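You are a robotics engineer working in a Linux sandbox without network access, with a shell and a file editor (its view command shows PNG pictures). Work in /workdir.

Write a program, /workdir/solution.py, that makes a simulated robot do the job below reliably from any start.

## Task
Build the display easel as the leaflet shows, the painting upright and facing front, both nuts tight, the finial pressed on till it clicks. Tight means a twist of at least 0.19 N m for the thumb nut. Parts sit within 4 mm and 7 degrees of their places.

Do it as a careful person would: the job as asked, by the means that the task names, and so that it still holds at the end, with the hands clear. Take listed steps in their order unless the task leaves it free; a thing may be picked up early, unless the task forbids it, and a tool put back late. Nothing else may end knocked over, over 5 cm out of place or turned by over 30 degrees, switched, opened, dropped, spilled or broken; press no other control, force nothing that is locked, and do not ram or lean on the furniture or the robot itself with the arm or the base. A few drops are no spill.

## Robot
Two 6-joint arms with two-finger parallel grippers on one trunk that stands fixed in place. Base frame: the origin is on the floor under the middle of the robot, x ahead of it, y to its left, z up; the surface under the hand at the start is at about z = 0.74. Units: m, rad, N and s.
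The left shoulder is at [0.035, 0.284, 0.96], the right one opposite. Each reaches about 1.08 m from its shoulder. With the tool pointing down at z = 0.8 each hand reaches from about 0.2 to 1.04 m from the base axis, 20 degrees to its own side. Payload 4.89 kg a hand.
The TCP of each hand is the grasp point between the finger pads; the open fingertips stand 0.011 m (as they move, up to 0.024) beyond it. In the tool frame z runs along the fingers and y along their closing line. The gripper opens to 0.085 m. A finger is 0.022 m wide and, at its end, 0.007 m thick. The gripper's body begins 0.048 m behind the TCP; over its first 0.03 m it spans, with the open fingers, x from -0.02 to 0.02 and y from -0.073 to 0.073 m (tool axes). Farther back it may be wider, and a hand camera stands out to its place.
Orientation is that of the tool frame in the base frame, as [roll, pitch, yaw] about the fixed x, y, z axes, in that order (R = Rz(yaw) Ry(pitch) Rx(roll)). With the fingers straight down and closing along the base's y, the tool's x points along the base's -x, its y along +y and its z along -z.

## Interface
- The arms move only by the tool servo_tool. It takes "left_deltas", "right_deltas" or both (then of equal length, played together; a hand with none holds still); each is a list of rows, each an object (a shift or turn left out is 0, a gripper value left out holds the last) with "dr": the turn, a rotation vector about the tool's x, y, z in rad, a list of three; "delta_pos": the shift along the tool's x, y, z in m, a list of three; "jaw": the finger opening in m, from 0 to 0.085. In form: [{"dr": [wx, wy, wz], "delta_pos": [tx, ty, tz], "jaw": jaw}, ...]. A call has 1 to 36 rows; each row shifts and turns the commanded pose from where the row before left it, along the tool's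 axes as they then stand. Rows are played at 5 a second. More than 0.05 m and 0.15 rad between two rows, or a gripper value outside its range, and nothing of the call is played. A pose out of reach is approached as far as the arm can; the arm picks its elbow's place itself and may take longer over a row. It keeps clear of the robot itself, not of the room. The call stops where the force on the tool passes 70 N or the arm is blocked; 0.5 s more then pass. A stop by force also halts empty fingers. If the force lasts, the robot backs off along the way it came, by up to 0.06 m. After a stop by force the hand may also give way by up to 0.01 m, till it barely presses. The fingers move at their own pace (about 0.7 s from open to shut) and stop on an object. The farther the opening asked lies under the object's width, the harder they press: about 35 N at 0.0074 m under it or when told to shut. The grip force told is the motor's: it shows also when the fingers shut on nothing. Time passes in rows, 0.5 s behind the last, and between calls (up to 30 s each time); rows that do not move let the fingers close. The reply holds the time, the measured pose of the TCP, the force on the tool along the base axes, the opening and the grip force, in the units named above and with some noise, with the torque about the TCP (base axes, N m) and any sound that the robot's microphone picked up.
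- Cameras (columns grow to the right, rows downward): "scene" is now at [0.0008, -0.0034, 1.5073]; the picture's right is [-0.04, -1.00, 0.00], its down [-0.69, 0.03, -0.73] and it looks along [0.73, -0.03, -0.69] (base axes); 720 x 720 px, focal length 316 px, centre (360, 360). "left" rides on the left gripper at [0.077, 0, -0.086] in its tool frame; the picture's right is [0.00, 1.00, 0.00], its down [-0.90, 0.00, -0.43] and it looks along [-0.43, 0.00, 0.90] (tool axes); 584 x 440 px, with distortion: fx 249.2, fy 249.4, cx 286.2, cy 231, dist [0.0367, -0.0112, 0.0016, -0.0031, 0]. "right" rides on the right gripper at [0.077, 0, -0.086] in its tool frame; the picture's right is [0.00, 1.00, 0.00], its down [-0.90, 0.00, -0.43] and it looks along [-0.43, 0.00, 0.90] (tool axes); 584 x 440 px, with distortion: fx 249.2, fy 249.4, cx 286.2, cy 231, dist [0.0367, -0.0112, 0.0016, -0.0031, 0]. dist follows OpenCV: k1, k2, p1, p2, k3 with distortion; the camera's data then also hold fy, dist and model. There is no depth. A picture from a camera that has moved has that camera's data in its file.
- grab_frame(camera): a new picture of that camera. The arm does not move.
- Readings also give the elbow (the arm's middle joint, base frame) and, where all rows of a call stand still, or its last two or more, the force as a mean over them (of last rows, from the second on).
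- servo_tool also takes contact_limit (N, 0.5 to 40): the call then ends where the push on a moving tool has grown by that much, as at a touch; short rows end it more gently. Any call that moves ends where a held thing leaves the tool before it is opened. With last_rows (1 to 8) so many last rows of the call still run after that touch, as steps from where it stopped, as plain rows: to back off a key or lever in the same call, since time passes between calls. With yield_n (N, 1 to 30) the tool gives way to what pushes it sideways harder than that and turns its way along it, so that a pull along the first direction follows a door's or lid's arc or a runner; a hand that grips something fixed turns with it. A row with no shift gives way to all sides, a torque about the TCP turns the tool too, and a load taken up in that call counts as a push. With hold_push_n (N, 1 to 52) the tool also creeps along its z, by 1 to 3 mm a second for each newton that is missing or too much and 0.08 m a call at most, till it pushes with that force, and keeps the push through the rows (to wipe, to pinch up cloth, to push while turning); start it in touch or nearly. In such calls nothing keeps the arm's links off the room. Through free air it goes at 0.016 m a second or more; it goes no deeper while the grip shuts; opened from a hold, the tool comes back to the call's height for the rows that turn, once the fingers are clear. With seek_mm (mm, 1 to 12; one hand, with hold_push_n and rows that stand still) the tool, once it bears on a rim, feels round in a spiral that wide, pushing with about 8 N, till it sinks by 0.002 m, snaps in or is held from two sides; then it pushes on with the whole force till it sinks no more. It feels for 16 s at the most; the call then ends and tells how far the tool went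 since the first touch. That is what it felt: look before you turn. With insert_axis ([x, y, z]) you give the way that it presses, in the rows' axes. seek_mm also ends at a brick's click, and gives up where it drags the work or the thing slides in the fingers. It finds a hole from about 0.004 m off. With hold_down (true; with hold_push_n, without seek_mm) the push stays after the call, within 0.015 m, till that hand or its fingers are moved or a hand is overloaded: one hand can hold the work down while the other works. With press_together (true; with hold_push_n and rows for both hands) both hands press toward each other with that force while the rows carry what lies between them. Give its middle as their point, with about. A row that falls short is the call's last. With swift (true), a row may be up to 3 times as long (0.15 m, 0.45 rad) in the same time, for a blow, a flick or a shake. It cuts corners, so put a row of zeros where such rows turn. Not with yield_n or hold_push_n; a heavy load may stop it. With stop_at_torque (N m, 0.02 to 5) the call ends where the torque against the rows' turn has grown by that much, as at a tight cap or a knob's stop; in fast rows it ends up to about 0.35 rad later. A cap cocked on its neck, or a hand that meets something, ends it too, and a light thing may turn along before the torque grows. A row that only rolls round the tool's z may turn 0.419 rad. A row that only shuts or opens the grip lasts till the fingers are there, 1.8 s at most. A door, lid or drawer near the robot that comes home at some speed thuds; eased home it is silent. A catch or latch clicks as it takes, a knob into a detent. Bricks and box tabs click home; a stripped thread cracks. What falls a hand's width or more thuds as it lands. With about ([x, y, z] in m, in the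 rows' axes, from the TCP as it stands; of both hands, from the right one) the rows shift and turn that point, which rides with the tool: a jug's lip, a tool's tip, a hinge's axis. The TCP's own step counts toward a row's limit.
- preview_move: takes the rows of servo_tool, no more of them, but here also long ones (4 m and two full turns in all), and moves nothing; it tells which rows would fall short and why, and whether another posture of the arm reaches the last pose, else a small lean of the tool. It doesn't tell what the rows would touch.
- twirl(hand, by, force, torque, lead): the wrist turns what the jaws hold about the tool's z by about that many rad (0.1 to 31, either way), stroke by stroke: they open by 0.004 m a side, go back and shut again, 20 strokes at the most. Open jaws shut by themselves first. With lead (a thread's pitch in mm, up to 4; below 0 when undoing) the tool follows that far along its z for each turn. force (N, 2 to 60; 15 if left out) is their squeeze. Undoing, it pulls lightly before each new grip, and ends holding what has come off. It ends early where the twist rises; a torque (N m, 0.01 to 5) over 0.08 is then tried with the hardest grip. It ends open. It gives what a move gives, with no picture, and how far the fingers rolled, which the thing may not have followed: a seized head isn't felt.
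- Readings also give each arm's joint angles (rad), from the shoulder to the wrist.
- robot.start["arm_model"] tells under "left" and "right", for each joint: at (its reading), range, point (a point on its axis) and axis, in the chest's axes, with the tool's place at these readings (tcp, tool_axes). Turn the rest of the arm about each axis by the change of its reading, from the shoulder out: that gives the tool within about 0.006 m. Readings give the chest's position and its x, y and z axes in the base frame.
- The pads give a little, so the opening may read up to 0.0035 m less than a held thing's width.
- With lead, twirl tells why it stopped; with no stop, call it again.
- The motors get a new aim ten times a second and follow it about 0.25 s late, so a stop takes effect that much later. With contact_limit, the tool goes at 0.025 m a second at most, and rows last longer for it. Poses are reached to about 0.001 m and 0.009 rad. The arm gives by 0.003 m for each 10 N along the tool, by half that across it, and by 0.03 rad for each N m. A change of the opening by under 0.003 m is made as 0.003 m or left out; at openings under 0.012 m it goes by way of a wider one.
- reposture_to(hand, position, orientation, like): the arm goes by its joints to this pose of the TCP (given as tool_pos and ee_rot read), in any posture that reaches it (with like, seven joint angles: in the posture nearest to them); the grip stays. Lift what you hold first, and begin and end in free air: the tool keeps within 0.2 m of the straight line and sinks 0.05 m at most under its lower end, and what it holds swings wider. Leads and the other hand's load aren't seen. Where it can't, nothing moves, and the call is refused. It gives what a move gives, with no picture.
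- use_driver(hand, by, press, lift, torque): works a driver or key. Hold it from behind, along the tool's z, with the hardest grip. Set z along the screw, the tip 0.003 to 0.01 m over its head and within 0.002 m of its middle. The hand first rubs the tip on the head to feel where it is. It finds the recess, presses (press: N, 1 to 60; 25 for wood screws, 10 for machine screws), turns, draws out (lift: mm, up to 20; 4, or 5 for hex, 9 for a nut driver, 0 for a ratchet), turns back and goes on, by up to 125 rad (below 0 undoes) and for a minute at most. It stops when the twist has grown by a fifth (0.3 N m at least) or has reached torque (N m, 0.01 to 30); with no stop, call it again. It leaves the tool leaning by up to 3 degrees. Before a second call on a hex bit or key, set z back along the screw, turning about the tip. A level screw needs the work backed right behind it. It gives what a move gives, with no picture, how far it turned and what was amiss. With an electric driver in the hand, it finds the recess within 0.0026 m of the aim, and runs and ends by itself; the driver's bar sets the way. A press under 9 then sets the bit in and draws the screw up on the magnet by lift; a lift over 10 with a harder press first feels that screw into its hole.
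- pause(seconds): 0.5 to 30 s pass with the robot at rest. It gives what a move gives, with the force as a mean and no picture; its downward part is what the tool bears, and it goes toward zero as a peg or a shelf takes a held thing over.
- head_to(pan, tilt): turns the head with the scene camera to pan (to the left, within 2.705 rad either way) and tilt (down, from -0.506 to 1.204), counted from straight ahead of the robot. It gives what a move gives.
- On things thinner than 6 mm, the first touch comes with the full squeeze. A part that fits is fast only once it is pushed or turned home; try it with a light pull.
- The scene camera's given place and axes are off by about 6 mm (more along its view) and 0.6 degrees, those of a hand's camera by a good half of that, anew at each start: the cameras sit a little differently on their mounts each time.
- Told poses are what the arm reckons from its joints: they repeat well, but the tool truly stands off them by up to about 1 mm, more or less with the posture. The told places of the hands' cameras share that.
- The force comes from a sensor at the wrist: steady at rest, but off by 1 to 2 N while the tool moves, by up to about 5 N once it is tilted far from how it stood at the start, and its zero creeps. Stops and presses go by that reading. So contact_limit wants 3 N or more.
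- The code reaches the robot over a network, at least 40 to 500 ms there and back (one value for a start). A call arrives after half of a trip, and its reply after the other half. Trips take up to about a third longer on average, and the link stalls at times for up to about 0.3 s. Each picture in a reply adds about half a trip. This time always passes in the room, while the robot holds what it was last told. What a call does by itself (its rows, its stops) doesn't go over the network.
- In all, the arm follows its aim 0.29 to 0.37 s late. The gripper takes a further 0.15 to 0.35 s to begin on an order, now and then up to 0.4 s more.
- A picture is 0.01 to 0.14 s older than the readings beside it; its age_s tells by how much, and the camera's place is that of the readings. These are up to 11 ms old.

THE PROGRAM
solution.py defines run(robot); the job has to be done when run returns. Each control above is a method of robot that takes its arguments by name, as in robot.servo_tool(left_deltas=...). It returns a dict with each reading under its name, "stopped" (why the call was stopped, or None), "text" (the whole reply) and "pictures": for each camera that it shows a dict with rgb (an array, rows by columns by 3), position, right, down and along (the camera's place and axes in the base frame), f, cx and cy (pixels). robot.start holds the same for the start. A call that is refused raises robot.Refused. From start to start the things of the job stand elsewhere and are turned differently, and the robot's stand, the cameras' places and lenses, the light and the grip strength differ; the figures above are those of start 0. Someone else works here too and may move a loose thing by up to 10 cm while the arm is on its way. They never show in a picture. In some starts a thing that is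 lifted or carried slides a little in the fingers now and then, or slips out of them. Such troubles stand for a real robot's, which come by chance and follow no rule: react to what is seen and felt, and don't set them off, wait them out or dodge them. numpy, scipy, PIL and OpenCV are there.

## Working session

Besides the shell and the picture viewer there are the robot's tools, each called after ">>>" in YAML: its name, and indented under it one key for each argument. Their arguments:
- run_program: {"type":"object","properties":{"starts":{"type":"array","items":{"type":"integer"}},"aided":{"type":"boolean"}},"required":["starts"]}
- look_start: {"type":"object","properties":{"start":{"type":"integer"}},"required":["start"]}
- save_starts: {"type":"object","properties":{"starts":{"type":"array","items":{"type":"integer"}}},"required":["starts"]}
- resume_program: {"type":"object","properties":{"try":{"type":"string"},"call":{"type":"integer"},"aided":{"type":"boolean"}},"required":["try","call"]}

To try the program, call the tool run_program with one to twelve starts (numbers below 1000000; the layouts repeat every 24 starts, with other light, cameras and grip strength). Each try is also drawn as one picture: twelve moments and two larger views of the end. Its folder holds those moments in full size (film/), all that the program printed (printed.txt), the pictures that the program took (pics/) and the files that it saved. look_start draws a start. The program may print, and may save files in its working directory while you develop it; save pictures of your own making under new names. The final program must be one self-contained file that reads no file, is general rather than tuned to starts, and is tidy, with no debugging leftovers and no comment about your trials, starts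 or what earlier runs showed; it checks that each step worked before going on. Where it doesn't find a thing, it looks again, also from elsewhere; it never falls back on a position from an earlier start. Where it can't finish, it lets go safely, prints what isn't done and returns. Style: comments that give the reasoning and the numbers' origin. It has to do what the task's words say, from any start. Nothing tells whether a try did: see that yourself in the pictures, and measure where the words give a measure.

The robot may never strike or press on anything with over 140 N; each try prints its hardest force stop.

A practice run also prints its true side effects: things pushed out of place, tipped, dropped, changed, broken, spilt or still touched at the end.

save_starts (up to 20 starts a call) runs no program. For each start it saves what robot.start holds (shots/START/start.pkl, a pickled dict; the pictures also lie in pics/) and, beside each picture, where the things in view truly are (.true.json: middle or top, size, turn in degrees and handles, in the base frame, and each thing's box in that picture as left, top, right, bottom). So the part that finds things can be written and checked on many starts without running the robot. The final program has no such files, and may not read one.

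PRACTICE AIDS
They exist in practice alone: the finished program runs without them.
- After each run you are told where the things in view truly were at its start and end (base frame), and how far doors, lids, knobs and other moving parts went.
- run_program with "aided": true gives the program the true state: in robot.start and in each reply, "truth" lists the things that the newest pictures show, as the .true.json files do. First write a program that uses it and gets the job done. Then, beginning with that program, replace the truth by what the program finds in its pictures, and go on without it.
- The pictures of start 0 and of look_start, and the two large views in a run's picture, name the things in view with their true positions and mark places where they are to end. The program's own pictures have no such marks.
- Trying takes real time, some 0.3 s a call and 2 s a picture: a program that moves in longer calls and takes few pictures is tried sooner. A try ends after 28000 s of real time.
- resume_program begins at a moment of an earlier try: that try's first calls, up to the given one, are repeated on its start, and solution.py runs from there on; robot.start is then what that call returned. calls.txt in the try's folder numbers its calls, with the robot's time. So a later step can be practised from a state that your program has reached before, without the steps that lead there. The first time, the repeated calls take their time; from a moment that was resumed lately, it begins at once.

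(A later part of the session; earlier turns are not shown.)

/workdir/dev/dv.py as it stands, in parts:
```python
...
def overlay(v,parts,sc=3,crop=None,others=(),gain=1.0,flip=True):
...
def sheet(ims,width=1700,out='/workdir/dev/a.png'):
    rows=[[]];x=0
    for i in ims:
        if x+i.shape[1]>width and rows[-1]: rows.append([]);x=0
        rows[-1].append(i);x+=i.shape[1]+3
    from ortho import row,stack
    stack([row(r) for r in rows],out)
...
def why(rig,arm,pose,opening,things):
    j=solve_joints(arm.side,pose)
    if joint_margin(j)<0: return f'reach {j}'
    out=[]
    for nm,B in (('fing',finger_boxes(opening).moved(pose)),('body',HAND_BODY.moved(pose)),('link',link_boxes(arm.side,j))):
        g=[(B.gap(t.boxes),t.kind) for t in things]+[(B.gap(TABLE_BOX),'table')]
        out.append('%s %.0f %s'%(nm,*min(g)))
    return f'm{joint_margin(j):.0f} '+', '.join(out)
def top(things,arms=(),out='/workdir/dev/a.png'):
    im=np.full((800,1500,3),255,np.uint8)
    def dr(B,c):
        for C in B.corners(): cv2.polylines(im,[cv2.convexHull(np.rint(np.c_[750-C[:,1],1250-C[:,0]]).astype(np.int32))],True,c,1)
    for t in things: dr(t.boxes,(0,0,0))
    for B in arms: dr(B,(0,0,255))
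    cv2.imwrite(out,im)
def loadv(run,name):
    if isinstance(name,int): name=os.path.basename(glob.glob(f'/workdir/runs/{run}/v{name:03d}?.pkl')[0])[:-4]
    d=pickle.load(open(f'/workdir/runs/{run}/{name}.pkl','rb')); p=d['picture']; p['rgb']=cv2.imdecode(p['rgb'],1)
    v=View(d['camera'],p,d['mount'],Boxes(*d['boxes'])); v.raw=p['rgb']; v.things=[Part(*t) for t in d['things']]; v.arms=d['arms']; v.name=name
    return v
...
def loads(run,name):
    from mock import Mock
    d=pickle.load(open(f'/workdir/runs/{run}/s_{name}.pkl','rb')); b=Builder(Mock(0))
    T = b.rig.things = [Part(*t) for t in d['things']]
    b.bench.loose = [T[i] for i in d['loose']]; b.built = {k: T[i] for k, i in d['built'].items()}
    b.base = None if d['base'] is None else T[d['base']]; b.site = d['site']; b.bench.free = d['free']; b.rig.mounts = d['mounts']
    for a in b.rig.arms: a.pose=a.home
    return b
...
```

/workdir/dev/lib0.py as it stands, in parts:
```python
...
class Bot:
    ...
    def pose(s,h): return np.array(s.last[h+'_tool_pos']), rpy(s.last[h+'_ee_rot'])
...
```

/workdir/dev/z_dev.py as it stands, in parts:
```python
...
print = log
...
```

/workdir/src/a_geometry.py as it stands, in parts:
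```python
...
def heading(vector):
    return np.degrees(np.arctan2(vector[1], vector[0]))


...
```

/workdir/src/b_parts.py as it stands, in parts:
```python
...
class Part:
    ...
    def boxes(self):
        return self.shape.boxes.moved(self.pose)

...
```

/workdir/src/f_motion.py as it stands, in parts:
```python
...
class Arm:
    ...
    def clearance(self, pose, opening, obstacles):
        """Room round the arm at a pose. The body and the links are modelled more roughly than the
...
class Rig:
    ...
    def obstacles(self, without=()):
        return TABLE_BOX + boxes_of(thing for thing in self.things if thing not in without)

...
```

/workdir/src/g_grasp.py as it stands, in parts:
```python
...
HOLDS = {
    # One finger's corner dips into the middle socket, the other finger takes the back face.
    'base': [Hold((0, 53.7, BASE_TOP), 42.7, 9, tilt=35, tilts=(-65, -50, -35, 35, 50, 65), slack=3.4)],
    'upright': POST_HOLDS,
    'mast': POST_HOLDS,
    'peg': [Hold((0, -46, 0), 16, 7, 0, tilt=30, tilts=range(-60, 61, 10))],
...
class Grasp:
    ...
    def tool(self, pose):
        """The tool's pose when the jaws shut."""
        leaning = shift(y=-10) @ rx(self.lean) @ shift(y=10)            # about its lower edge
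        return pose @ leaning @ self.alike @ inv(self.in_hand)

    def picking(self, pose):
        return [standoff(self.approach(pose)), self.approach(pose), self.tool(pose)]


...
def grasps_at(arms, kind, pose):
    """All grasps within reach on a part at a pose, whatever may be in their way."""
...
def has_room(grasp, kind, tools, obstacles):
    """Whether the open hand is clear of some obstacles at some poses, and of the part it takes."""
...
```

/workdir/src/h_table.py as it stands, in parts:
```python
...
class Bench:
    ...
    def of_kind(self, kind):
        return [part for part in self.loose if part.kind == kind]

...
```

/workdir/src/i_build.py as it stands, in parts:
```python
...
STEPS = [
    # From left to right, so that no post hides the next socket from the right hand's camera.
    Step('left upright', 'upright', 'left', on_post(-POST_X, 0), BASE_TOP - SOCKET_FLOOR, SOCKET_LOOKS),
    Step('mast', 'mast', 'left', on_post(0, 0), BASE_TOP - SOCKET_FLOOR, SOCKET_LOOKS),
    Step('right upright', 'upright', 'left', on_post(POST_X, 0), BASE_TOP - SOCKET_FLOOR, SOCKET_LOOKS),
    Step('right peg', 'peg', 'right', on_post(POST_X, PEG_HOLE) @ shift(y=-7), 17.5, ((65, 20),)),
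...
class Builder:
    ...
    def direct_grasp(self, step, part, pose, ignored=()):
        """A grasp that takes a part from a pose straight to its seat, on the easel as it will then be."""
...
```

>>> run_program:
  starts: [0,1,2,3,5,6,7,8]
  aided: true

```text
start 0: the program ran to its end; ended at 828 s after 396 calls; force stops 0; side effects: hf clamp is still touched; picture: runs/023_start0/film.png
truly, at the start (base frame, m): easel base middle [0.78, -0.03, 0.756], turned 13.0 degrees; easel upright middle [0.732, 0.135, 0.747], turned -86.0 degrees; easel upright middle [0.766, 0.222, 0.747], turned -71.0 degrees; easel mast middle [0.874, 0.306, 0.747], turned -91.0 degrees; ledge peg middle [0.97, -0.345, 0.751], turned -90.0 degrees; ledge peg middle [0.97, -0.393, 0.751], turned -90.0 degrees; easel ledge middle [0.713, -0.272, 0.751], turned -98.0 degrees; lighthouse painting middle [0.971, -0.204, 0.797], turned -83.0 degrees; canvas clamp middle [0.871, -0.219, 0.752], turned -85.0 degrees; easel top rail middle [0.794, -0.305, 0.746], turned -89.0 degrees; thumb nut middle [0.735, 0.353, 0.747], turned -45.0 degrees; thumb nut middle [0.831, 0.351, 0.747], turned -79.0 degrees; mast finial middle [1.026, 0.382, 0.754], turned -127.0 degrees
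truly, at the end (base frame, m): easel base middle [0.721, -0.019, 0.756], turned -89.0 degrees; easel upright middle [0.744, 0.066, 0.858], turned -89.0 degrees; easel upright middle [0.746, -0.104, 0.858], turned -89.0 degrees; easel mast middle [0.744, -0.019, 0.867], turned -89.0 degrees; ledge peg middle [0.721, -0.105, 0.798], turned -91.0 degrees; ledge peg middle [0.719, 0.065, 0.798], turned -90.0 degrees; easel ledge middle [0.731, -0.019, 0.815], turned -89.0 degrees; lighthouse painting middle [0.722, -0.018, 0.865], turned -90.0 degrees; canvas clamp middle [0.845, -0.124, 0.772], turned -82.0 degrees; easel top rail middle [0.794, -0.305, 0.746], turned -89.0 degrees; thumb nut middle [0.639, -0.2, 0.747], turned -135.0 degrees; thumb nut middle [0.716, -0.425, 0.747], turned 158.0 degrees; mast finial middle [1.026, 0.382, 0.754], turned -127.0 degrees; canvas holder middle [0.969, -0.205, 0.752], turned -83.0 degrees; peg rest middle [0.966, -0.367, 0.745], turned -90.0 degrees; display easel leaflet middle [1.202, 0.041, 0.873], turned -101.0 degrees
[57] Trouble: no free way for the left arm
[253] Trouble: the peg is not where it should be
[377] Trouble: the clamp is not where it should be
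[395] Trouble: no free way for the right arm
[395] Trouble: no free way for the right arm
[395] Trouble: no free way for the right arm
[395] Not done: clamp, rail, left nut, right nut, finial
[396] FINAL leftupright[0,-1,0]t1y0 mast[0,-2,0]t1y0 rightupright[0,-1,0]t0y0 rightpeg[1,-2,-2]t94y-2 leftpeg[1,-1,-2]t95y-1 ledge[0,-2,-1]t3y0 painting[-1,-3,0]t85y-1
[396] end t=826 cpu=164

start 1: the program ran to its end; ended at 179 s after 65 calls; force stops 0; side effects: none; picture: runs/023_start1/film.png
truly, at the start (base frame, m): easel base middle [0.837, 0.07, 0.756], turned -30.0 degrees; easel upright middle [0.897, 0.245, 0.747], turned -85.0 degrees; easel upright middle [0.937, 0.296, 0.747], turned -89.0 degrees; easel mast middle [0.863, 0.363, 0.747], turned -101.0 degrees; ledge peg middle [0.961, -0.307, 0.751], turned -122.0 degrees; ledge peg middle [0.936, -0.347, 0.751], turned -122.0 degrees; easel ledge middle [0.756, -0.286, 0.751], turned -89.0 degrees; lighthouse painting middle [1.027, -0.189, 0.797], turned -111.0 degrees; canvas clamp middle [1.03, 0.012, 0.752], turned -9.0 degrees; easel top rail middle [0.853, -0.355, 0.746], turned -84.0 degrees; thumb nut middle [0.73, 0.47, 0.747], turned 148.0 degrees; thumb nut middle [0.809, 0.436, 0.747], turned -60.0 degrees; mast finial middle [0.946, 0.447, 0.754], turned -55.0 degrees
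truly, at the end (base frame, m): easel base middle [0.74, 0.041, 0.756], turned -90.0 degrees; easel upright middle [0.897, 0.245, 0.747], turned -85.0 degrees; easel upright middle [0.79, 0.299, 0.747], turned -90.0 degrees; easel mast middle [0.863, 0.363, 0.747], turned -101.0 degrees; ledge peg middle [0.961, -0.307, 0.751], turned -122.0 degrees; ledge peg middle [0.936, -0.347, 0.751], turned -122.0 degrees; easel ledge middle [0.756, -0.286, 0.751], turned -89.0 degrees; lighthouse painting middle [1.027, -0.189, 0.797], turned -111.0 degrees; canvas clamp middle [1.03, 0.012, 0.752], turned -9.0 degrees; easel top rail middle [0.853, -0.355, 0.746], turned -84.0 degrees; thumb nut middle [0.73, 0.47, 0.747], turned 148.0 degrees; thumb nut middle [0.809, 0.436, 0.747], turned -60.0 degrees; mast finial middle [0.946, 0.447, 0.754], turned -55.0 degrees
[55] Trouble: the clamp is not where it should be
[64] Trouble: no way to move the clamp
[64] Trouble: no way to move the clamp
[64] Not done: left upright, mast, right upright, right peg, left peg, ledge, painting, clamp, rail, left nut, right nut, finial
[65] FINAL 
[65] end t=169 cpu=53

start 2: the program ran to its end; ended at 1359 s after 646 calls; force stops 0; side effects: none; picture: runs/023_start2/film.png
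truly, at the start (base frame, m): easel base middle [0.907, -0.096, 0.756], turned -25.0 degrees; easel upright middle [0.911, 0.086, 0.747], turned -79.0 degrees; easel upright middle [0.855, 0.149, 0.747], turned -89.0 degrees; easel mast middle [0.78, 0.206, 0.747], turned -91.0 degrees; ledge peg middle [0.969, -0.446, 0.751], turned -109.0 degrees; ledge peg middle [0.953, -0.492, 0.751], turned -109.0 degrees; easel ledge middle [0.732, -0.558, 0.751], turned 59.0 degrees; lighthouse painting middle [0.974, -0.331, 0.797], turned -64.0 degrees; canvas clamp middle [0.8, -0.3, 0.752], turned -59.0 degrees; easel top rail middle [0.718, -0.141, 0.746], turned 88.0 degrees; thumb nut middle [0.8, 0.258, 0.747], turned -85.0 degrees; thumb nut middle [0.807, 0.324, 0.747], turned -99.0 degrees; mast finial middle [0.897, 0.316, 0.754], turned 163.0 degrees; peg rest middle [0.956, -0.468, 0.745], turned -109.0 degrees; canvas holder middle [0.974, -0.331, 0.752], turned -64.0 degrees
truly, at the end (base frame, m): easel base middle [0.701, -0.01, 0.756], turned -89.0 degrees; easel upright middle [0.724, 0.075, 0.858], turned -90.0 degrees; easel upright middle [0.725, -0.095, 0.858], turned -90.0 degrees; easel mast middle [0.724, -0.011, 0.867], turned -89.0 degrees; ledge peg middle [0.698, 0.074, 0.798], turned -90.0 degrees; ledge peg middle [0.699, -0.095, 0.798], turned -91.0 degrees; easel ledge middle [0.711, -0.011, 0.815], turned -89.0 degrees; lighthouse painting middle [0.702, -0.013, 0.865], turned -89.0 degrees; canvas clamp middle [0.713, -0.011, 0.92], turned -89.0 degrees; easel top rail middle [0.723, -0.011, 0.951], turned 90.0 degrees; thumb nut middle [0.724, -0.095, 0.964], turned -28.0 degrees; thumb nut middle [0.723, 0.075, 0.964], turned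 -36.0 degrees; mast finial middle [0.722, -0.011, 0.99], turned 73.0 degrees
[57] Trouble: the upright is not where it should be
[128] Trouble: the mast is not where it should be
[646] FINAL leftupright[0,-1,0]t1y-1 mast[1,-2,0]t1y0 rightupright[0,-2,0]t1y-1 rightpeg[0,-4,-2]t95y-2 leftpeg[1,-2,-2]t95y-1 ledge[1,-2,-1]t3y0 painting[3,-3,0]t84y0 clamp[1,-3,2]t2y0 rail[1,-3,-1]t1y-1 leftnut[0,-2,-1]t1 rightnut[0,-3,-1]t1 finial[1,-4,-1]t1
[646] end t=1358 cpu=109

start 3: the program ran to its end; ended at 1595 s after 680 calls; force stops 0; side effects: none; picture: runs/023_start3/film.png
truly, at the start (base frame, m): easel base middle [0.888, -0.032, 0.756], turned -120.0 degrees; easel upright middle [0.886, 0.146, 0.747], turned -93.0 degrees; easel upright middle [0.913, 0.204, 0.747], turned -97.0 degrees; easel mast middle [0.919, 0.268, 0.747], turned -85.0 degrees; ledge peg middle [0.901, -0.306, 0.751], turned -80.0 degrees; ledge peg middle [0.91, -0.353, 0.751], turned -80.0 degrees; easel ledge middle [0.711, -0.317, 0.751], turned -86.0 degrees; lighthouse painting middle [1.003, -0.29, 0.797], turned -83.0 degrees; canvas clamp middle [0.881, -0.505, 0.752], turned 60.0 degrees; easel top rail middle [0.816, -0.302, 0.746], turned -81.0 degrees; thumb nut middle [0.8, 0.322, 0.747], turned 3.0 degrees; thumb nut middle [0.835, 0.369, 0.747], turned 122.0 degrees; mast finial middle [0.971, 0.395, 0.754], turned 70.0 degrees
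truly, at the end (base frame, m): easel base middle [0.741, 0.0, 0.756], turned -91.0 degrees; easel upright middle [0.767, 0.084, 0.858], turned -91.0 degrees; easel upright middle [0.764, -0.085, 0.858], turned -92.0 degrees; easel mast middle [0.765, -0.001, 0.867], turned -91.0 degrees; ledge peg middle [0.737, -0.085, 0.798], turned -93.0 degrees; ledge peg middle [0.74, 0.084, 0.798], turned -92.0 degrees; easel ledge middle [0.752, -0.001, 0.815], turned -91.0 degrees; lighthouse painting middle [0.743, -0.001, 0.865], turned -91.0 degrees; canvas clamp middle [0.754, -0.001, 0.92], turned -91.0 degrees; easel top rail middle [0.764, -0.001, 0.951], turned 89.0 degrees; thumb nut middle [0.763, -0.085, 0.964], turned 58.0 degrees; thumb nut middle [0.766, 0.084, 0.964], turned 104.0 degrees; mast finial middle [0.763, -0.001, 0.99], turned -21.0 degrees; peg rest middle [0.901, -0.33, 0.745], turned -80.0 degrees
[680] FINAL leftupright[1,0,0]t0y0 mast[1,-1,0]t1y0 rightupright[0,-1,0]t0y-1 rightpeg[0,-3,-2]t95y-2 leftpeg[1,-3,-2]t95y-1 ledge[1,0,-1]t3y0 painting[1,-2,0]t83y0 clamp[1,-2,2]t2y0 rail[1,-2,-1]t0y0 leftnut[1,-1,-1]t0 rightnut[0,-2,-1]t0 finial[1,-3,-1]t1
[680] end t=1594 cpu=139

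start 5: the program ran to its end; ended at 1393 s after 648 calls; force stops 0; side effects: none; picture: runs/023_start5/film.png
truly, at the start (base frame, m): easel base middle [0.872, -0.085, 0.756], turned 132.0 degrees; easel upright middle [0.769, 0.094, 0.747], turned -87.0 degrees; easel upright middle [0.854, 0.146, 0.747], turned -88.0 degrees; easel mast middle [0.905, 0.235, 0.747], turned -89.0 degrees; ledge peg middle [0.885, -0.431, 0.751], turned -90.0 degrees; ledge peg middle [0.886, -0.479, 0.751], turned -90.0 degrees; easel ledge middle [0.654, -0.312, 0.751], turned 87.0 degrees; lighthouse painting middle [1.031, -0.341, 0.797], turned -117.0 degrees; canvas clamp middle [0.677, -0.097, 0.752], turned 78.0 degrees; easel top rail middle [0.784, -0.428, 0.746], turned 79.0 degrees; thumb nut middle [0.738, 0.304, 0.747], turned 99.0 degrees; thumb nut middle [0.806, 0.282, 0.747], turned -85.0 degrees; mast finial middle [0.882, 0.319, 0.754], turned -79.0 degrees; peg rest middle [0.881, -0.456, 0.745], turned -90.0 degrees
truly, at the end (base frame, m): easel base middle [0.701, -0.009, 0.756], turned -91.0 degrees; easel upright middle [0.728, 0.075, 0.858], turned -92.0 degrees; easel upright middle [0.724, -0.095, 0.858], turned -93.0 degrees; easel mast middle [0.725, -0.01, 0.867], turned -92.0 degrees; ledge peg middle [0.697, -0.094, 0.798], turned -92.0 degrees; ledge peg middle [0.701, 0.075, 0.798], turned -91.0 degrees; easel ledge middle [0.712, -0.01, 0.815], turned -92.0 degrees; lighthouse painting middle [0.703, -0.009, 0.865], turned -92.0 degrees; canvas clamp middle [0.714, -0.01, 0.92], turned -92.0 degrees; easel top rail middle [0.725, -0.011, 0.951], turned 88.0 degrees; thumb nut middle [0.728, 0.075, 0.964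], turned 176.0 degrees; thumb nut middle [0.724, -0.095, 0.964], turned -34.0 degrees; mast finial middle [0.724, -0.01, 0.99], turned -171.0 degrees; peg rest middle [0.881, -0.456, 0.745], turned -90.0 degrees
[648] FINAL leftupright[1,1,0]t0y-1 mast[1,-1,0]t0y-1 rightupright[1,-1,0]t0y-2 rightpeg[0,-3,-2]t94y-1 leftpeg[1,-2,-2]t94y0 ledge[1,0,-1]t3y-1 painting[0,-2,0]t83y-1 clamp[1,-2,2]t2y-1 rail[2,-1,-1]t0y-1 leftnut[1,1,-1]t0 rightnut[1,-1,-1]t0 finial[1,-2,-1]t0
[648] end t=1393 cpu=106

start 6: the program ran to its end; ended at 1564 s after 675 calls; force stops 0; side effects: none; picture: runs/023_start6/film.png
truly, at the start (base frame, m): easel base middle [0.81, -0.02, 0.756], turned 159.0 degrees; easel upright middle [0.848, 0.15, 0.747], turned -87.0 degrees; easel upright middle [0.846, 0.201, 0.747], turned -88.0 degrees; easel mast middle [0.762, 0.254, 0.747], turned -86.0 degrees; ledge peg middle [0.922, -0.377, 0.751], turned -126.0 degrees; ledge peg middle [0.894, -0.416, 0.751], turned -126.0 degrees; easel ledge middle [0.694, -0.301, 0.751], turned 80.0 degrees; lighthouse painting middle [0.965, -0.238, 0.797], turned -77.0 degrees; canvas clamp middle [0.874, -0.244, 0.752], turned -4.0 degrees; easel top rail middle [0.803, -0.29, 0.746], turned -89.0 degrees; thumb nut middle [0.667, 0.347, 0.747], turned -158.0 degrees; thumb nut middle [0.866, 0.348, 0.747], turned -98.0 degrees; mast finial middle [0.99, 0.355, 0.754], turned 20.0 degrees; peg rest middle [0.904, -0.394, 0.745], turned -126.0 degrees; canvas holder middle [0.965, -0.238, 0.752], turned -77.0 degrees
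truly, at the end (base frame, m): easel base middle [0.701, -0.01, 0.756], turned -91.0 degrees; easel upright middle [0.724, -0.095, 0.858], turned -91.0 degrees; easel upright middle [0.725, 0.075, 0.858], turned -91.0 degrees; easel mast middle [0.724, -0.01, 0.867], turned -91.0 degrees; ledge peg middle [0.7, 0.075, 0.798], turned -87.0 degrees; ledge peg middle [0.698, -0.094, 0.798], turned -93.0 degrees; easel ledge middle [0.711, -0.01, 0.815], turned -91.0 degrees; lighthouse painting middle [0.702, -0.01, 0.865], turned -91.0 degrees; canvas clamp middle [0.713, -0.01, 0.92], turned -91.0 degrees; easel top rail middle [0.723, -0.011, 0.951], turned 90.0 degrees; thumb nut middle [0.724, 0.075, 0.964], turned -97.0 degrees; thumb nut middle [0.722, -0.095, 0.964], turned -48.0 degrees; mast finial middle [0.722, -0.01, 0.99], turned -68.0 degrees; peg rest middle [0.903, -0.391, 0.745], turned -122.0 degrees
[44] Trouble: the upright is not where it should be
[543] Trouble: the nut is not where it should be
[675] FINAL leftupright[0,-2,0]t1y0 mast[0,-2,0]t1y0 rightupright[0,-1,0]t1y0 rightpeg[-1,-2,-2]t95y-2 leftpeg[0,-3,-2]t95y4 ledge[0,-2,-1]t3y0 painting[0,-3,0]t84y0 clamp[0,-3,2]t1y0 rail[1,-3,-1]t1y1 leftnut[0,-3,-1]t1 rightnut[0,-3,-1]t1 finial[0,-4,-1]t1
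[675] end t=1563 cpu=106

start 7: the program ran to its end; ended at 141 s after 49 calls; force stops 0; side effects: none; picture: runs/023_start7/film.png
truly, at the start (base frame, m): easel base middle [0.845, 0.078, 0.756], turned -3.0 degrees; easel upright middle [0.913, 0.237, 0.747], turned -99.0 degrees; easel upright middle [0.858, 0.299, 0.747], turned -94.0 degrees; easel mast middle [0.846, 0.359, 0.747], turned -83.0 degrees; ledge peg middle [0.916, -0.173, 0.751], turned -90.0 degrees; ledge peg middle [0.916, -0.221, 0.751], turned -90.0 degrees; easel ledge middle [0.746, -0.381, 0.751], turned 95.0 degrees; lighthouse painting middle [1.023, -0.122, 0.797], turned -83.0 degrees; canvas clamp middle [0.812, -0.162, 0.752], turned -12.0 degrees; easel top rail middle [0.839, -0.354, 0.746], turned 102.0 degrees; thumb nut middle [0.818, 0.417, 0.747], turned 57.0 degrees; thumb nut middle [0.869, 0.473, 0.747], turned -145.0 degrees; mast finial middle [1.033, 0.388, 0.754], turned -112.0 degrees
truly, at the end (base frame, m): easel base middle [0.741, 0.041, 0.756], turned -89.0 degrees; easel upright middle [0.828, 0.243, 0.747], turned -100.0 degrees; easel upright middle [0.858, 0.299, 0.747], turned -94.0 degrees; easel mast middle [0.846, 0.359, 0.747], turned -83.0 degrees; ledge peg middle [0.916, -0.173, 0.751], turned -90.0 degrees; ledge peg middle [0.916, -0.221, 0.751], turned -90.0 degrees; easel ledge middle [0.746, -0.381, 0.751], turned 95.0 degrees; lighthouse painting middle [1.023, -0.122, 0.797], turned -83.0 degrees; canvas clamp middle [0.812, -0.162, 0.752], turned -12.0 degrees; easel top rail middle [0.839, -0.354, 0.746], turned 102.0 degrees; thumb nut middle [0.818, 0.417, 0.747], turned 57.0 degrees; thumb nut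 middle [0.869, 0.473, 0.747], turned -145.0 degrees; mast finial middle [1.033, 0.388, 0.754], turned -112.0 degrees
[39] Trouble: the upright is not where it should be
[48] Trouble: no way to move the peg
[48] Trouble: no way to move the peg
[48] Not done: left upright, mast, right upright, right peg, left peg, ledge, painting, clamp, rail, left nut, right nut, finial
[49] FINAL 
[49] end t=137 cpu=45

start 8: the program ran to its end; ended at 1303 s after 600 calls; force stops 0; side effects: none; picture: runs/023_start8/film.png
truly, at the start (base frame, m): easel base middle [0.815, 0.019, 0.756], turned 78.0 degrees; easel upright middle [0.77, 0.194, 0.747], turned -87.0 degrees; easel upright middle [0.87, 0.235, 0.747], turned -90.0 degrees; easel mast middle [0.824, 0.308, 0.747], turned -98.0 degrees; ledge peg middle [0.827, -0.335, 0.751], turned -111.0 degrees; ledge peg middle [0.81, -0.38, 0.751], turned -111.0 degrees; easel ledge middle [0.713, -0.237, 0.751], turned 6.0 degrees; lighthouse painting middle [1.037, -0.277, 0.797], turned -70.0 degrees; canvas clamp middle [0.922, -0.239, 0.752], turned -107.0 degrees; easel top rail middle [0.689, -0.4, 0.746], turned -66.0 degrees; thumb nut middle [0.669, 0.359, 0.747], turned -92.0 degrees; thumb nut middle [0.852, 0.372, 0.747], turned -98.0 degrees; mast finial middle [0.885, 0.424, 0.754], turned -117.0 degrees; peg rest middle [0.814, -0.356, 0.745], turned -111.0 degrees
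truly, at the end (base frame, m): easel base middle [0.719, 0.012, 0.756], turned -90.0 degrees; easel upright middle [0.744, -0.072, 0.858], turned -90.0 degrees; easel upright middle [0.743, 0.097, 0.858], turned -90.0 degrees; easel mast middle [0.742, 0.012, 0.867], turned -90.0 degrees; ledge peg middle [0.717, 0.097, 0.798], turned -90.0 degrees; ledge peg middle [0.718, -0.072, 0.798], turned -92.0 degrees; easel ledge middle [0.73, 0.012, 0.815], turned -90.0 degrees; lighthouse painting middle [0.721, 0.012, 0.865], turned -90.0 degrees; canvas clamp middle [0.731, 0.012, 0.92], turned -90.0 degrees; easel top rail middle [0.741, 0.012, 0.951], turned 90.0 degrees; thumb nut middle [0.741, 0.097, 0.964], turned -30.0 degrees; thumb nut middle [0.742, -0.072, 0.964], turned -49.0 degrees; mast finial middle [0.74, 0.012, 0.99], turned 152.0 degrees; peg rest middle [0.816, -0.354, 0.745], turned -111.0 degrees
[241] Trouble: the ledge is not where it should be
[600] FINAL leftupright[0,-1,0]t1y0 mast[0,-2,0]t1y0 rightupright[-1,0,0]t1y0 rightpeg[-1,-1,-2]t95y-2 leftpeg[0,-2,-2]t95y0 ledge[0,0,-1]t3y0 painting[0,-2,0]t84y0 clamp[0,-3,2]t1y0 rail[0,-3,-1]t1y0 leftnut[0,-3,-1]t1 rightnut[-1,-2,-1]t1 finial[0,-4,-1]t1
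[600] end t=1303 cpu=97
```

```bash
cd /workdir; for s in 0 1 7; do echo "--- $s"; grep -E "pick|Trouble|look|SOUND|STOP|survey" runs/023_start$s/log.txt | cut -c1-150; done; echo; for s in 2 6 8; do echo "--- $s"; grep -B4 -A3 "Trouble" runs/023_start$s/log.txt | cut -c1-150; done
```

```text
--- 0
[14] survey []
[14] == done survey call 14 t=34
[14] pick base left 0 [780. -29. 756.] z [ 0.6  0.1 -0.8]  t=34
[35] pick nut left 3 [736. 354. 747.] z [ 0.  0. -1.]  t=114
[48] pick nut left 3 [831. 351. 747.] z [ 0.4  0.4 -0.9]  t=164
[57] Trouble: no free way for the left arm
[62] pick nut right 0 [715. 350. 747.] z [ 0.4  0.2 -0.9]  t=220
[76] pick upright left 0 [732. 135. 747.] z [-0.2 -0.  -1. ]  t=279
[134] pick mast left 0 [875. 307. 747.] z [-0.1  0.  -1. ]  t=363
[181] pick upright left 0 [766. 222. 747.] z [-0.2 -0.1 -1. ]  t=434
[210] pick peg right 0 [ 970. -345.  750.] z [ 0.5  0.  -0.9]  t=493
[212]  look True 0.36 fill 1.00 [-0.2  0.4  1. ]
[214]  look True 0.35 fill 1.00 [0.1 0.1 0.5]
[217]  look True 0.25 fill 1.00 [1.9 0.1 1.3]
[245] pick peg right 0 [ 968. -394.  751.] z [ 0.5  0.  -0.9]  t=549
[247]  look True 0.39 fill 1.00 [-0.1  1.4  0.1]
[249]  look True 0.31 fill 1.00 [-0.4 -0.2 -0.1]
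[252]  look False 0.24 fill 1.00 [2.5 0.5 1.6]
[253] Trouble: the peg is not where it should be
[262] pick peg right 0 [ 968. -393.  751.] z [ 0.5  0.  -0.9]  t=581
[264]  look True 0.37 fill 1.00 [0.4 0.7 0.2]
[266]  look True 0.32 fill 1.00 [-0.6  0.4  0.4]
[269]  look True 0.27 fill 1.00 [ 0.1 -0.2 -0. ]
[298] pick ledge right 1 [ 713. -271.  751.] z [ 0.  0. -1.]  t=643
[337] pick painting right 1 [ 971. -205.  797.] z [ 0.1  0.  -1. ] lean 8 t=718
[372] pick clamp right 0 [ 871. -219.  752.] z [ 0.2  0.  -1. ]  t=776
[376]  look False 0.01 fill 0.00 [0.6 0.2 0. ]
[377] Trouble: the clamp is not where it should be
[386] pick clamp right 1 [ 846. -124.  752.] z [-0.2 -0.  -1. ]  t=805
[390]  look True 0.46 fill 1.00 [0.2 0.2 0. ]
[393]  look True 0.42 fill 1.00 [-0.1 -0.   0. ]
[395] Trouble: no free way for the right arm
[395] Trouble: no free way for the right arm
[395] Trouble: no free way for the right arm
--- 1
[14] survey []
[14] == done survey call 14 t=35
[14] pick base left 0 [838.  71. 756.] z [ 0.5 -0.3 -0.8]  t=35
[18]  look True 0.46 fill 1.00 [ 0.  -0.7  0. ]
[21]  look True 0.41 fill 1.00 [ 0.8 -0.2  0. ]
[34] pick upright left 0 [938. 297. 747.] z [ 0.1  0.  -1. ]  t=111
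[47] pick clamp left 2 [1031.   12.  752.] z [ 0.6 -0.1 -0.8]  t=135
[51]  look True 0.40 fill 1.00 [ 1.3 -0.1  0. ]
[54]  look False 0.24 fill 1.00 [3.3 1.1 0. ]
[55] Trouble: the clamp is not where it should be
[64] Trouble: no way to move the clamp
[64] Trouble: no way to move the clamp
--- 7
[14] survey [('peg', 'e[2,1,-4]')]
[14] == done survey call 14 t=32
[14] pick base left 0 [845.  78. 756.] z [ 0.6 -0.  -0.8]  t=32
[34] pick upright left 0 [913. 237. 747.] z [ 0. -0. -1.]  t=108
[38]  look False 0.05 fill 0.61 [-1.2 -0.8  0. ]
[39] Trouble: the upright is not where it should be
[48] Trouble: no way to move the peg
[48] Trouble: no way to move the peg

--- 2
[47] pick upright left 0 [912.  85. 747.] z [ 0.2  0.  -1. ]  t=125
[54]  look True 0.31 fill 1.00 [-0.  -0.2  0. ]
[56]  held 20.0
[57] STOP stopped in row 7 (left hand): the held thing left the tool; the commanded pose is now the measured one
[57] Trouble: the upright is not where it should be
[66] pick upright left 0 [909.  93. 747.] z [ 0.2  0.  -1. ]  t=162
[73]  look True 0.32 fill 1.00 [0.3 0.  0. ]
[75]  held 20.0
--
[123]  check left upright [-0.2  0.2  0.2  0.   0.1  0.2] fill [1.0, 1.0]
[125] == done leftupright call 125 t=250
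[125] pick mast left 0 [780. 205. 747.] z [-0.2  0.  -1. ]  t=250
[127]  look False 0.49 fill 1.00 [0.5 0.4 0. ]
[128] Trouble: the mast is not where it should be
[137] pick mast left 0 [780. 205. 747.] z [-0.2  0.  -1. ]  t=274
[146]  held 20.0
[153]  meas mast 0.72 e[0,0,1] hand [ 0.3 -0.3  0.5 -0.2  0.  -0.5] base [-0.   0.1  0.1] 0.56
--- 6
[35] == done place_base call 35 t=119
[35] == done fetch_outliers call 35 t=119
[35] pick upright left 0 [845. 201. 747.] z [-0.2 -0.  -1. ]  t=119
[44] STOP stopped in row 2 (left hand): the held thing left the tool; the commanded pose is now the measured one
[44] Trouble: the upright is not where it should be
[53] pick upright left 0 [846. 202. 747.] z [-0.2 -0.  -1. ]  t=159
[62]  held 20.2
[68]  meas upright 0.60 e[0,0,1] hand [-0.   0.2  2.1  0.  -0.3 -0.1] base [ 0.6  0.  -0.3] 0.52
--
[537]  check left nut [-0.6 -2.9 -0.2  0.4  0.1 -0. ] fill [1.0, 0.0]
[538] == done leftnut call 538 t=1170
[538] pick nut left 3 [865. 348. 747.] z [ 0.  0. -1.]  t=1170
[542]  look False 0.02 fill 0.05 [0.5 0.5 0. ]
[543] Trouble: the nut is not where it should be
[552] pick nut left 3 [856. 285. 747.] z [ 0.  0. -1.]  t=1200
[561]  held 25.6
[568]  meas nut 0.48 e[-1,-1,0] hand [ 0.6 -0.   0.2 -0.   0.   0. ] base [ 0.4  1.1 -0.2] 0.65
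--- 8
[234]  check left peg [ 0.7 -0.  -0.7  2.8  0.  -1. ] fill [1.0, 1.0]
[236] == done leftpeg call 236 t=425
[236] pick ledge right 0 [ 713. -237.  751.] z [ 0.  0. -1.]  t=425
[240]  look False 0.04 fill 0.51 [-0.7 -1.1  0. ]
[241] Trouble: the ledge is not where it should be
[250] pick ledge right 1 [ 768. -176.  751.] z [ 0.  0. -1.]  t=450
[259]  held 6.5
[267]  meas ledge 0.64 e[0,0,2] hand [-1.3 -0.2  1.5 -1.1 -0.  -0.1] base [-0.3 -0.2 -0. ] 0.83
```

```bash
cd /workdir; for k in "right peg" "left peg" painting clamp ledge rail finial; do grep -h "check $k" runs/023_start*/log.txt | cut -c1-100; done; grep -h -A14 "pick peg" runs/023_start[23]/log.txt | grep -E "push|steady|meas" | cut -c1-130; grep -h twist runs/023_start*/log.txt | grep -v twirl
```

```text
[243]  check right peg [ 0.4 -0.1 -0.6  2.7 -0.2 -0. ] fill [1.0, 1.0]
[249]  check right peg [-0.2  0.3 -1.   2.8 -0.2 -0.7] fill [1.0, 1.0]
[269]  check right peg [-0.2 -0.9 -0.9  3.7  0.3 -0.6] fill [1.0, 1.0]
[223]  check right peg [ 0.5  0.1 -0.9  2.7 -0.1  0.1] fill [1.0, 1.0]
[248]  check right peg [ 0.4 -0.8 -0.7  3.5 -0.2 -0.5] fill [1.0, 1.0]
[186]  check right peg [ 0.4 -0.  -0.9  3.   0.3 -0.3] fill [1.0, 1.0]
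[296]  check left peg [ 0.7 -0.1 -0.7  2.8 -0.  -0.1] fill [1.0, 1.0]
[276]  check left peg [ 0.  -1.  -0.7  3.6  0.2 -0.3] fill [1.0, 1.0]
[317]  check left peg [ 0.4 -0.6 -0.7  3.6  0.1 -0.5] fill [1.0, 1.0]
[271]  check left peg [ 0.7  0.2 -0.8  2.7 -0.1  0.2] fill [1.0, 1.0]
[284]  check left peg [ 1.1 -0.6 -1.1  3.5 -0.  -0.5] fill [1.0, 1.0]
[234]  check left peg [ 0.7 -0.  -0.7  2.8  0.  -1. ] fill [1.0, 1.0]
[370]  check painting [-1.  -1.6 -1.6  1.4  0.1 -0.5] fill [0.34, 1.0]
[362]  check painting [ 3.  -0.9 -1.5  1.7  0.2 -0.5] fill [0.39, 0.96]
[415]  check painting [ 0.8 -2.  -1.4  1.   0.2 -0.4] fill [0.29, 1.0]
[368]  check painting [-0.1 -1.6 -1.3  1.3  0.3 -0.4] fill [0.34, 1.0]
[369]  check painting [ 0.3 -0.8 -1.2  1.8  0.2 -0.1] fill [0.32, 1.0]
[347]  check painting [ 0.1 -0.9 -1.3  1.5  0.4 -0.8] fill [0.32, 1.0]
[397]  check clamp [-1.  -4.8  0.2 -3.2 -0.3 -0.2] fill [1.0, 1.0]
[445]  check clamp [ 0.2 -4.2  0.6 -3.  -0.2 -0.1] fill [1.0, 1.0]
[403]  check clamp [-0.2 -4.   0.2 -2.9 -0.2  0.2] fill [1.0, 1.0]
[416]  check clamp [ 0.2 -4.  -0.1 -3.4 -0.2 -0.3] fill [1.0, 1.0]
[373]  check clamp [-0.4 -4.7  0.2 -3.4 -0.3 -0.3] fill [1.0, 1.0]
[335]  check ledge [-0.3 -1.  -0.9  1.9  0.1 -0.1] fill [1.0, 1.0]
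[313]  check ledge [ 0.2 -1.1 -0.8  1.7 -0.1 -0.1] fill [1.0, 1.0]
[368]  check ledge [ 0.3 -1.2 -0.8  1.5 -0.1 -0. ] fill [1.0, 1.0]
[337]  check ledge [ 0.6 -1.2 -0.8  1.4  0.1 -0. ] fill [1.0, 1.0]
[332]  check ledge [ 0.  -1.3 -0.5  1.5  0.  -0. ] fill [1.0, 1.0]
[298]  check ledge [-0.4 -1.  -0.3  1.9  0.3 -0.2] fill [1.0, 1.0]
[450]  check rail [-0.  -3.6  0.1 -0.3 -0.2  0.5] fill [1.0, 1.0]
[502]  check rail [-0.4 -3.4  0.1  0.1 -0.1 -0. ] fill [1.0, 1.0]
[473]  check rail [-0.8 -2.5  0.1  0.7 -0.2  0.3] fill [1.0, 1.0]
[462]  check rail [ 0.1 -3.2 -0.5  0.1 -0.  -0. ] fill [1.0, 1.0]
[422]  check rail [ 0.2 -2.8  0.3  0.9 -0.2  0.8] fill [1.0, 1.0]
[643]  check finial [ 0.9 -3.2 -0.9 -0.3  0.9  0. ] fill [1.0, 1.0]
[677]  check finial [ 0.6 -2.3 -0.5  0.4  1.  -0. ] fill [1.0, 1.0]
[645]  check finial [ 0.5 -1.9 -0.5 -0.5  0.7 -0. ] fill [1.0, 1.0]
[672]  check finial [ 0.4 -4.4 -1.   0.6  1.   0. ] fill [1.0, 1.0]
[597]  check finial [ 0.8 -4.  -0.5  0.8  0.7  0. ] fill [1.0, 1.0]
[229]  meas peg 0.72 e[-1,0,1] hand [-1.  -0.8  0.5  0.4  0.3  0.5] base [ 0.2  0.4 -0.1] 0.65
[235]  meas peg 0.58 e[0,-1,0] hand [ 0.3  1.1  0.1  0.3 -0.1 -0.2] base [-0.5  0.   0. ] 0.67
[241]  meas peg 0.55 e[1,-1,0] hand [ 0.1  0.2 -0.4 -0.2 -0.  -0. ] base [0.1 0.  0. ] 0.66
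[242]  steady [-0.3  0.3 -0.1]
[243]  push short 0.0 dF [0.  0.4 0.6]
[244]  steady [-0.3  0.6  0.4]
[245]  push short 0.1 dF [-1.4 -0.3  0.5]
[249]  meas peg 0.63 e[0,-1,0] hand  base [0.4 0.2 0.1] 0.66
[265]  meas peg 0.62 e[0,-1,1] hand [-0.5 -1.6  1.4  0.8  0.2  0.1] base [ 0.4 -0.3  0.1] 0.72
[268]  meas peg 0.65 e[0,-1,1] hand [ 0.2 -0.2 -0.3 -0.3 -0.1 -0.1] base [-0.3  0.2  0. ] 0.72
[269]  steady [-1.1  0.1  0.3]
[270]  push short 0.4 dF [0.4 0.2 0. ]
[271]  steady [-0.8  0.5  0.3]
[272]  push short 0.7 dF [-3.6  0.   0.2]
[276]  meas peg 0.63 e[0,-1,1] hand  base [ 0.1  0.2 -0.2] 0.71
[249]  meas peg 0.72 e[0,0,1] hand [-0.7  1.3 -0.8  0.4  0.5 -0.2] base [-0.2  0.7  0. ] 0.67
[255]  meas peg 0.64 e[1,0,1] hand [-0.3  0.5 -0.4  0.1  0.1  0.2] base [0.1 0.  0. ] 0.70
[261]  meas peg 0.56 e[0,0,1] hand [ 0.1  0.1  0.3  0.1 -0.  -0. ] base [-0.4 -0.  -0. ] 0.72
[262]  steady [ 0.4 -0.6  0.6]
[263]  push short 0.6 dF [-0.4 -0.7 -0.4]
[264]  steady [ 0.2 -1.4 -0.2]
[265]  push short 0.5 dF [-2.   0.1  1. ]
[269]  meas peg 0.68 e[0,1,0] hand  base [-0.   0.1  0.1] 0.71
[285]  meas peg 0.78 e[0,0,1] hand [ 0.2  1.1 -0.6  0.5  0.3 -0.8] base [1.  0.2 0.1] 0.63
[291]  meas peg 0.64 e[1,-1,1] hand [-0.1  0.6 -0.6  0.   0.   0.1] base [-0.1 -0.  -0.1] 0.65
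[297]  meas peg 0.63 e[1,0,1] hand [-0.   0.2 -0.   0.1 -0.   0. ] base [-0.  -0.1  0. ] 0.66
[303]  meas peg 0.66 e[1,0,1] hand [-0.   0.   0.2  0.  -0.   0.1] base [-0.1 -0.   0. ] 0.65
[309]  meas peg 0.54 e[1,-1,0] hand [-0.1 -0.1 -0.1 -0.   0.   0.1] base [ 0.2  0.  -0.1] 0.65
[310]  steady [ 0.5 -1.   0.3]
[311]  push short -0.1 dF [-0.5 -0.1  0.8]
[312]  steady [ 0.  -0.9  0.8]
[313]  push short 1.1 dF [-1.8  0.3 -0.7]
[317]  meas peg 0.62 e[1,-1,1] hand  base [-0.3  0.   0. ] 0.68
[521]  twist [-0.13, 0.04, 0.35] [-0.1, -0.02, -0.01]
[599]  twist [-0.1, 0.08, 0.44] [0.0, -0.07, -0.02]
[574]  twist [0.08, 0.09, 0.36] [0.12, 0.04, 0.03]
[634]  twist [0.07, 0.11, 0.02] [0.12, -0.02, 0.39]
[527]  twist [-0.07, -0.23, 0.34] [-0.07, 0.06, 0.02]
[599]  twist [-0.1, -0.27, 0.34] [0.0, 0.09, 0.0]
[533]  twist [0.07, -0.06, 0.34] [-0.13, -0.03, 0.0]
[621]  twist [0.01, -0.01, 0.33] [-0.06, -0.02, -0.02]
[482]  twist [0.09, 0.06, 0.31] [0.02, 0.01, 0.01]
[551]  twist [0.07, 0.04, 0.27] [0.02, 0.04, -0.01]
```

```bash
cd /workdir/dev; export OMP_NUM_THREADS=1 OPENBLAS_NUM_THREADS=1; cat >> dv.py <<'EOF'
def loadstate(run,name,view=None):
    """checkpoint, with things and arms as in a later view"""
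    b=loads(run,name)
    if view is not None:
        v=loadv(run,view); T=b.rig.things
        for t in v.things:
            c=min([u for u in T if u.kind==t.kind and not getattr(u,'_s',0)],key=lambda u:norm(u.middle-t.middle)); c.pose=t.pose; c._s=1
        for a,(P,o,h) in zip(b.rig.arms,v.arms): a.pose=P; a.opening=o; b.rig.robot.P[a.side]=P
    return b
def explain(b,p,n=6):
    from collections import Counter
    gs=list(grasps_at(b.rig.arms,p.kind,p.pose)); ar=b.rig.obstacles([p]); ok=[g for g in gs if has_room(g,p.kind,g.picking(p.pose),ar)]
    print(p.kind,p.middle,'heading',heading(p.pose[:,0]).round(),'reach',len(gs),'room',len(ok))
    T=[t for t in b.rig.things if t is not p]
    for g in sorted(gs,key=lambda g:-min(g.arm.clearance(t,g.hold.opening,ar) for t in g.picking(p.pose)))[:n]:
        print('  ',g.arm.side,[h is g.hold for h in HOLDS[p.kind]].index(True),g.tool(p.pose)[:3,2],[why(b.rig,g.arm,t,g.hold.opening,T) for t in g.picking(p.pose)[:2]])
    return ok
EOF
cat > t.py <<'EOF'
from mock import *
b=loadstate('023_start7','place_base',47); 
for p in b.bench.of_kind('peg'): explain(b,p); print(bool(b.direct_grasp(STEPS[4],p,p.pose,b.bench.loose)))
top(b.rig.things,out='/workdir/dev/b.png'); i1=cv2.imread('/workdir/dev/b.png')[0:700,200:1300]
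b=loadstate('023_start1','place_base',54); explain(b,b.bench.of_kind('clamp')[0])
top(b.rig.things,out='/workdir/dev/b.png'); i2=cv2.imread('/workdir/dev/b.png')[0:700,200:1300]
b=loadstate('023_start0','painting',393); 
top(b.rig.things,[b.rig.right.boxes()],out='/workdir/dev/b.png'); i3=cv2.imread('/workdir/dev/b.png')[0:700,200:1300]
v=loadv('023_start1',54); v2=loadv('023_start0',252)
sheet([cv2.resize(i,None,fx=.55,fy=.55,interpolation=cv2.INTER_AREA) for i in (i1,i2,i3)]+[overlay(v,v.things,1.4),overlay(v2,v2.things,1.4)],1830)
EOF
python t.py
```

```text
Traceback (most recent call last):
  File "/workdir/dev/t.py", line 2, in <module>
    b=loadstate('023_start7','place_base',47);
  File "/workdir/dev/dv.py", line 104, in loadstate
    v=loadv(run,view); T=b.rig.things
  File "/workdir/dev/dv.py", line 67, in loadv
    if isinstance(name,int): name=os.path.basename(glob.glob(f'/workdir/runs/{run}/v{name:03d}?.pkl')[0])[:-4]
                                                   ~~~~~~~~~~~~~~~~~~~~~~~~~~~~~~~~~~~~~~~~~~~~~~~~~~^^^
IndexError: list index out of range
```

View /workdir/dev/a.png

```text
The path /workdir/dev/a.png does not exist. Please provide a valid path.
```

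```bash
cd /workdir/dev; export OMP_NUM_THREADS=1 OPENBLAS_NUM_THREADS=1; sed -i "s/'place_base',47/'place_base',38/" t.py; python t.py
```

```text
peg [ 917.   -220.63  748.84] heading -90.0 reach 8 room 4
   right 0 [ 0.5  -0.   -0.87] ['m63 fing 42 peg, body 60 base, link 60 base', 'm57 fing 2 table, body 31 clamp, link 60 base']
   right 0 [ 0.64 -0.   -0.77] ['m62 fing 39 peg, body 53 ledge, link 60 base', 'm55 fing 2 table, body 24 clamp, link 60 base']
   right 0 [ 0.77 -0.   -0.64] ['m59 fing 35 peg, body 34 ledge, link 60 base', 'm52 fing 2 table, body 5 table, link 30 table']
   right 0 [ 0.34 -0.   -0.94] ['m62 fing 44 peg, body 60 base, link 60 base', 'm57 fing 2 rest, body 43 clamp, link 60 base']
   right 0 [ 0.17 -0.   -0.98] ['m53 fing 44 peg, body 60 base, link 60 base', 'm52 fing -1 rest, body 50 clamp, link 60 base']
   right 0 [ 0. -0. -1.] ['m37 fing 44 peg, body 60 base, link 60 base', 'm39 fing -4 rest, body 54 clamp, link 60 base']
True
peg [ 917.7  -171.88  747.04] heading -90.0 reach 18 room 0
   right 0 [ 0.5  -0.   -0.87] ['m3 fing 38 peg, body 60 base, link 60 base', 'm3 fing 0 rest, body 27 clamp, link 60 base']
   right 0 [ 0.5  -0.   -0.87] ['m61 fing 38 peg, body 60 base, link 60 base', 'm55 fing 0 rest, body 29 clamp, link 60 base']
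   left 0 [ 0.64 -0.   -0.77] ['m24 fing 35 peg, body 60 base, link 60 base', 'm13 fing 0 table, body 21 clamp, link 50 base']
   right 0 [ 0.64 -0.   -0.77] ['m60 fing 35 peg, body 60 base, link 60 base', 'm54 fing 0 table, body 21 clamp, link 60 base']
   left 0 [ 0.64 -0.   -0.77] ['m22 fing 35 peg, body 60 clamp, link 60 base', 'm13 fing 0 table, body 12 clamp, link 50 base']
   right 0 [ 0.64 -0.   -0.77] ['m3 fing 35 peg, body 60 clamp, link 60 base', 'm2 fing 0 table, body 12 clamp, link 60 base']
False
clamp [1034.18   12.64  752.  ] heading -9.0 reach 2 room 0
   left 2 [ 0.76 -0.12 -0.64] ['m28 fing 53 table, body 34 base, link 45 base', 'm11 fing 9 table, body 8 table, link 1 base']
   left 2 [ 0.86 -0.13 -0.5 ] ['m31 fing 47 table, body 24 table, link -6 base', 'm12 fing 9 table, body -15 table, link -45 base']
```

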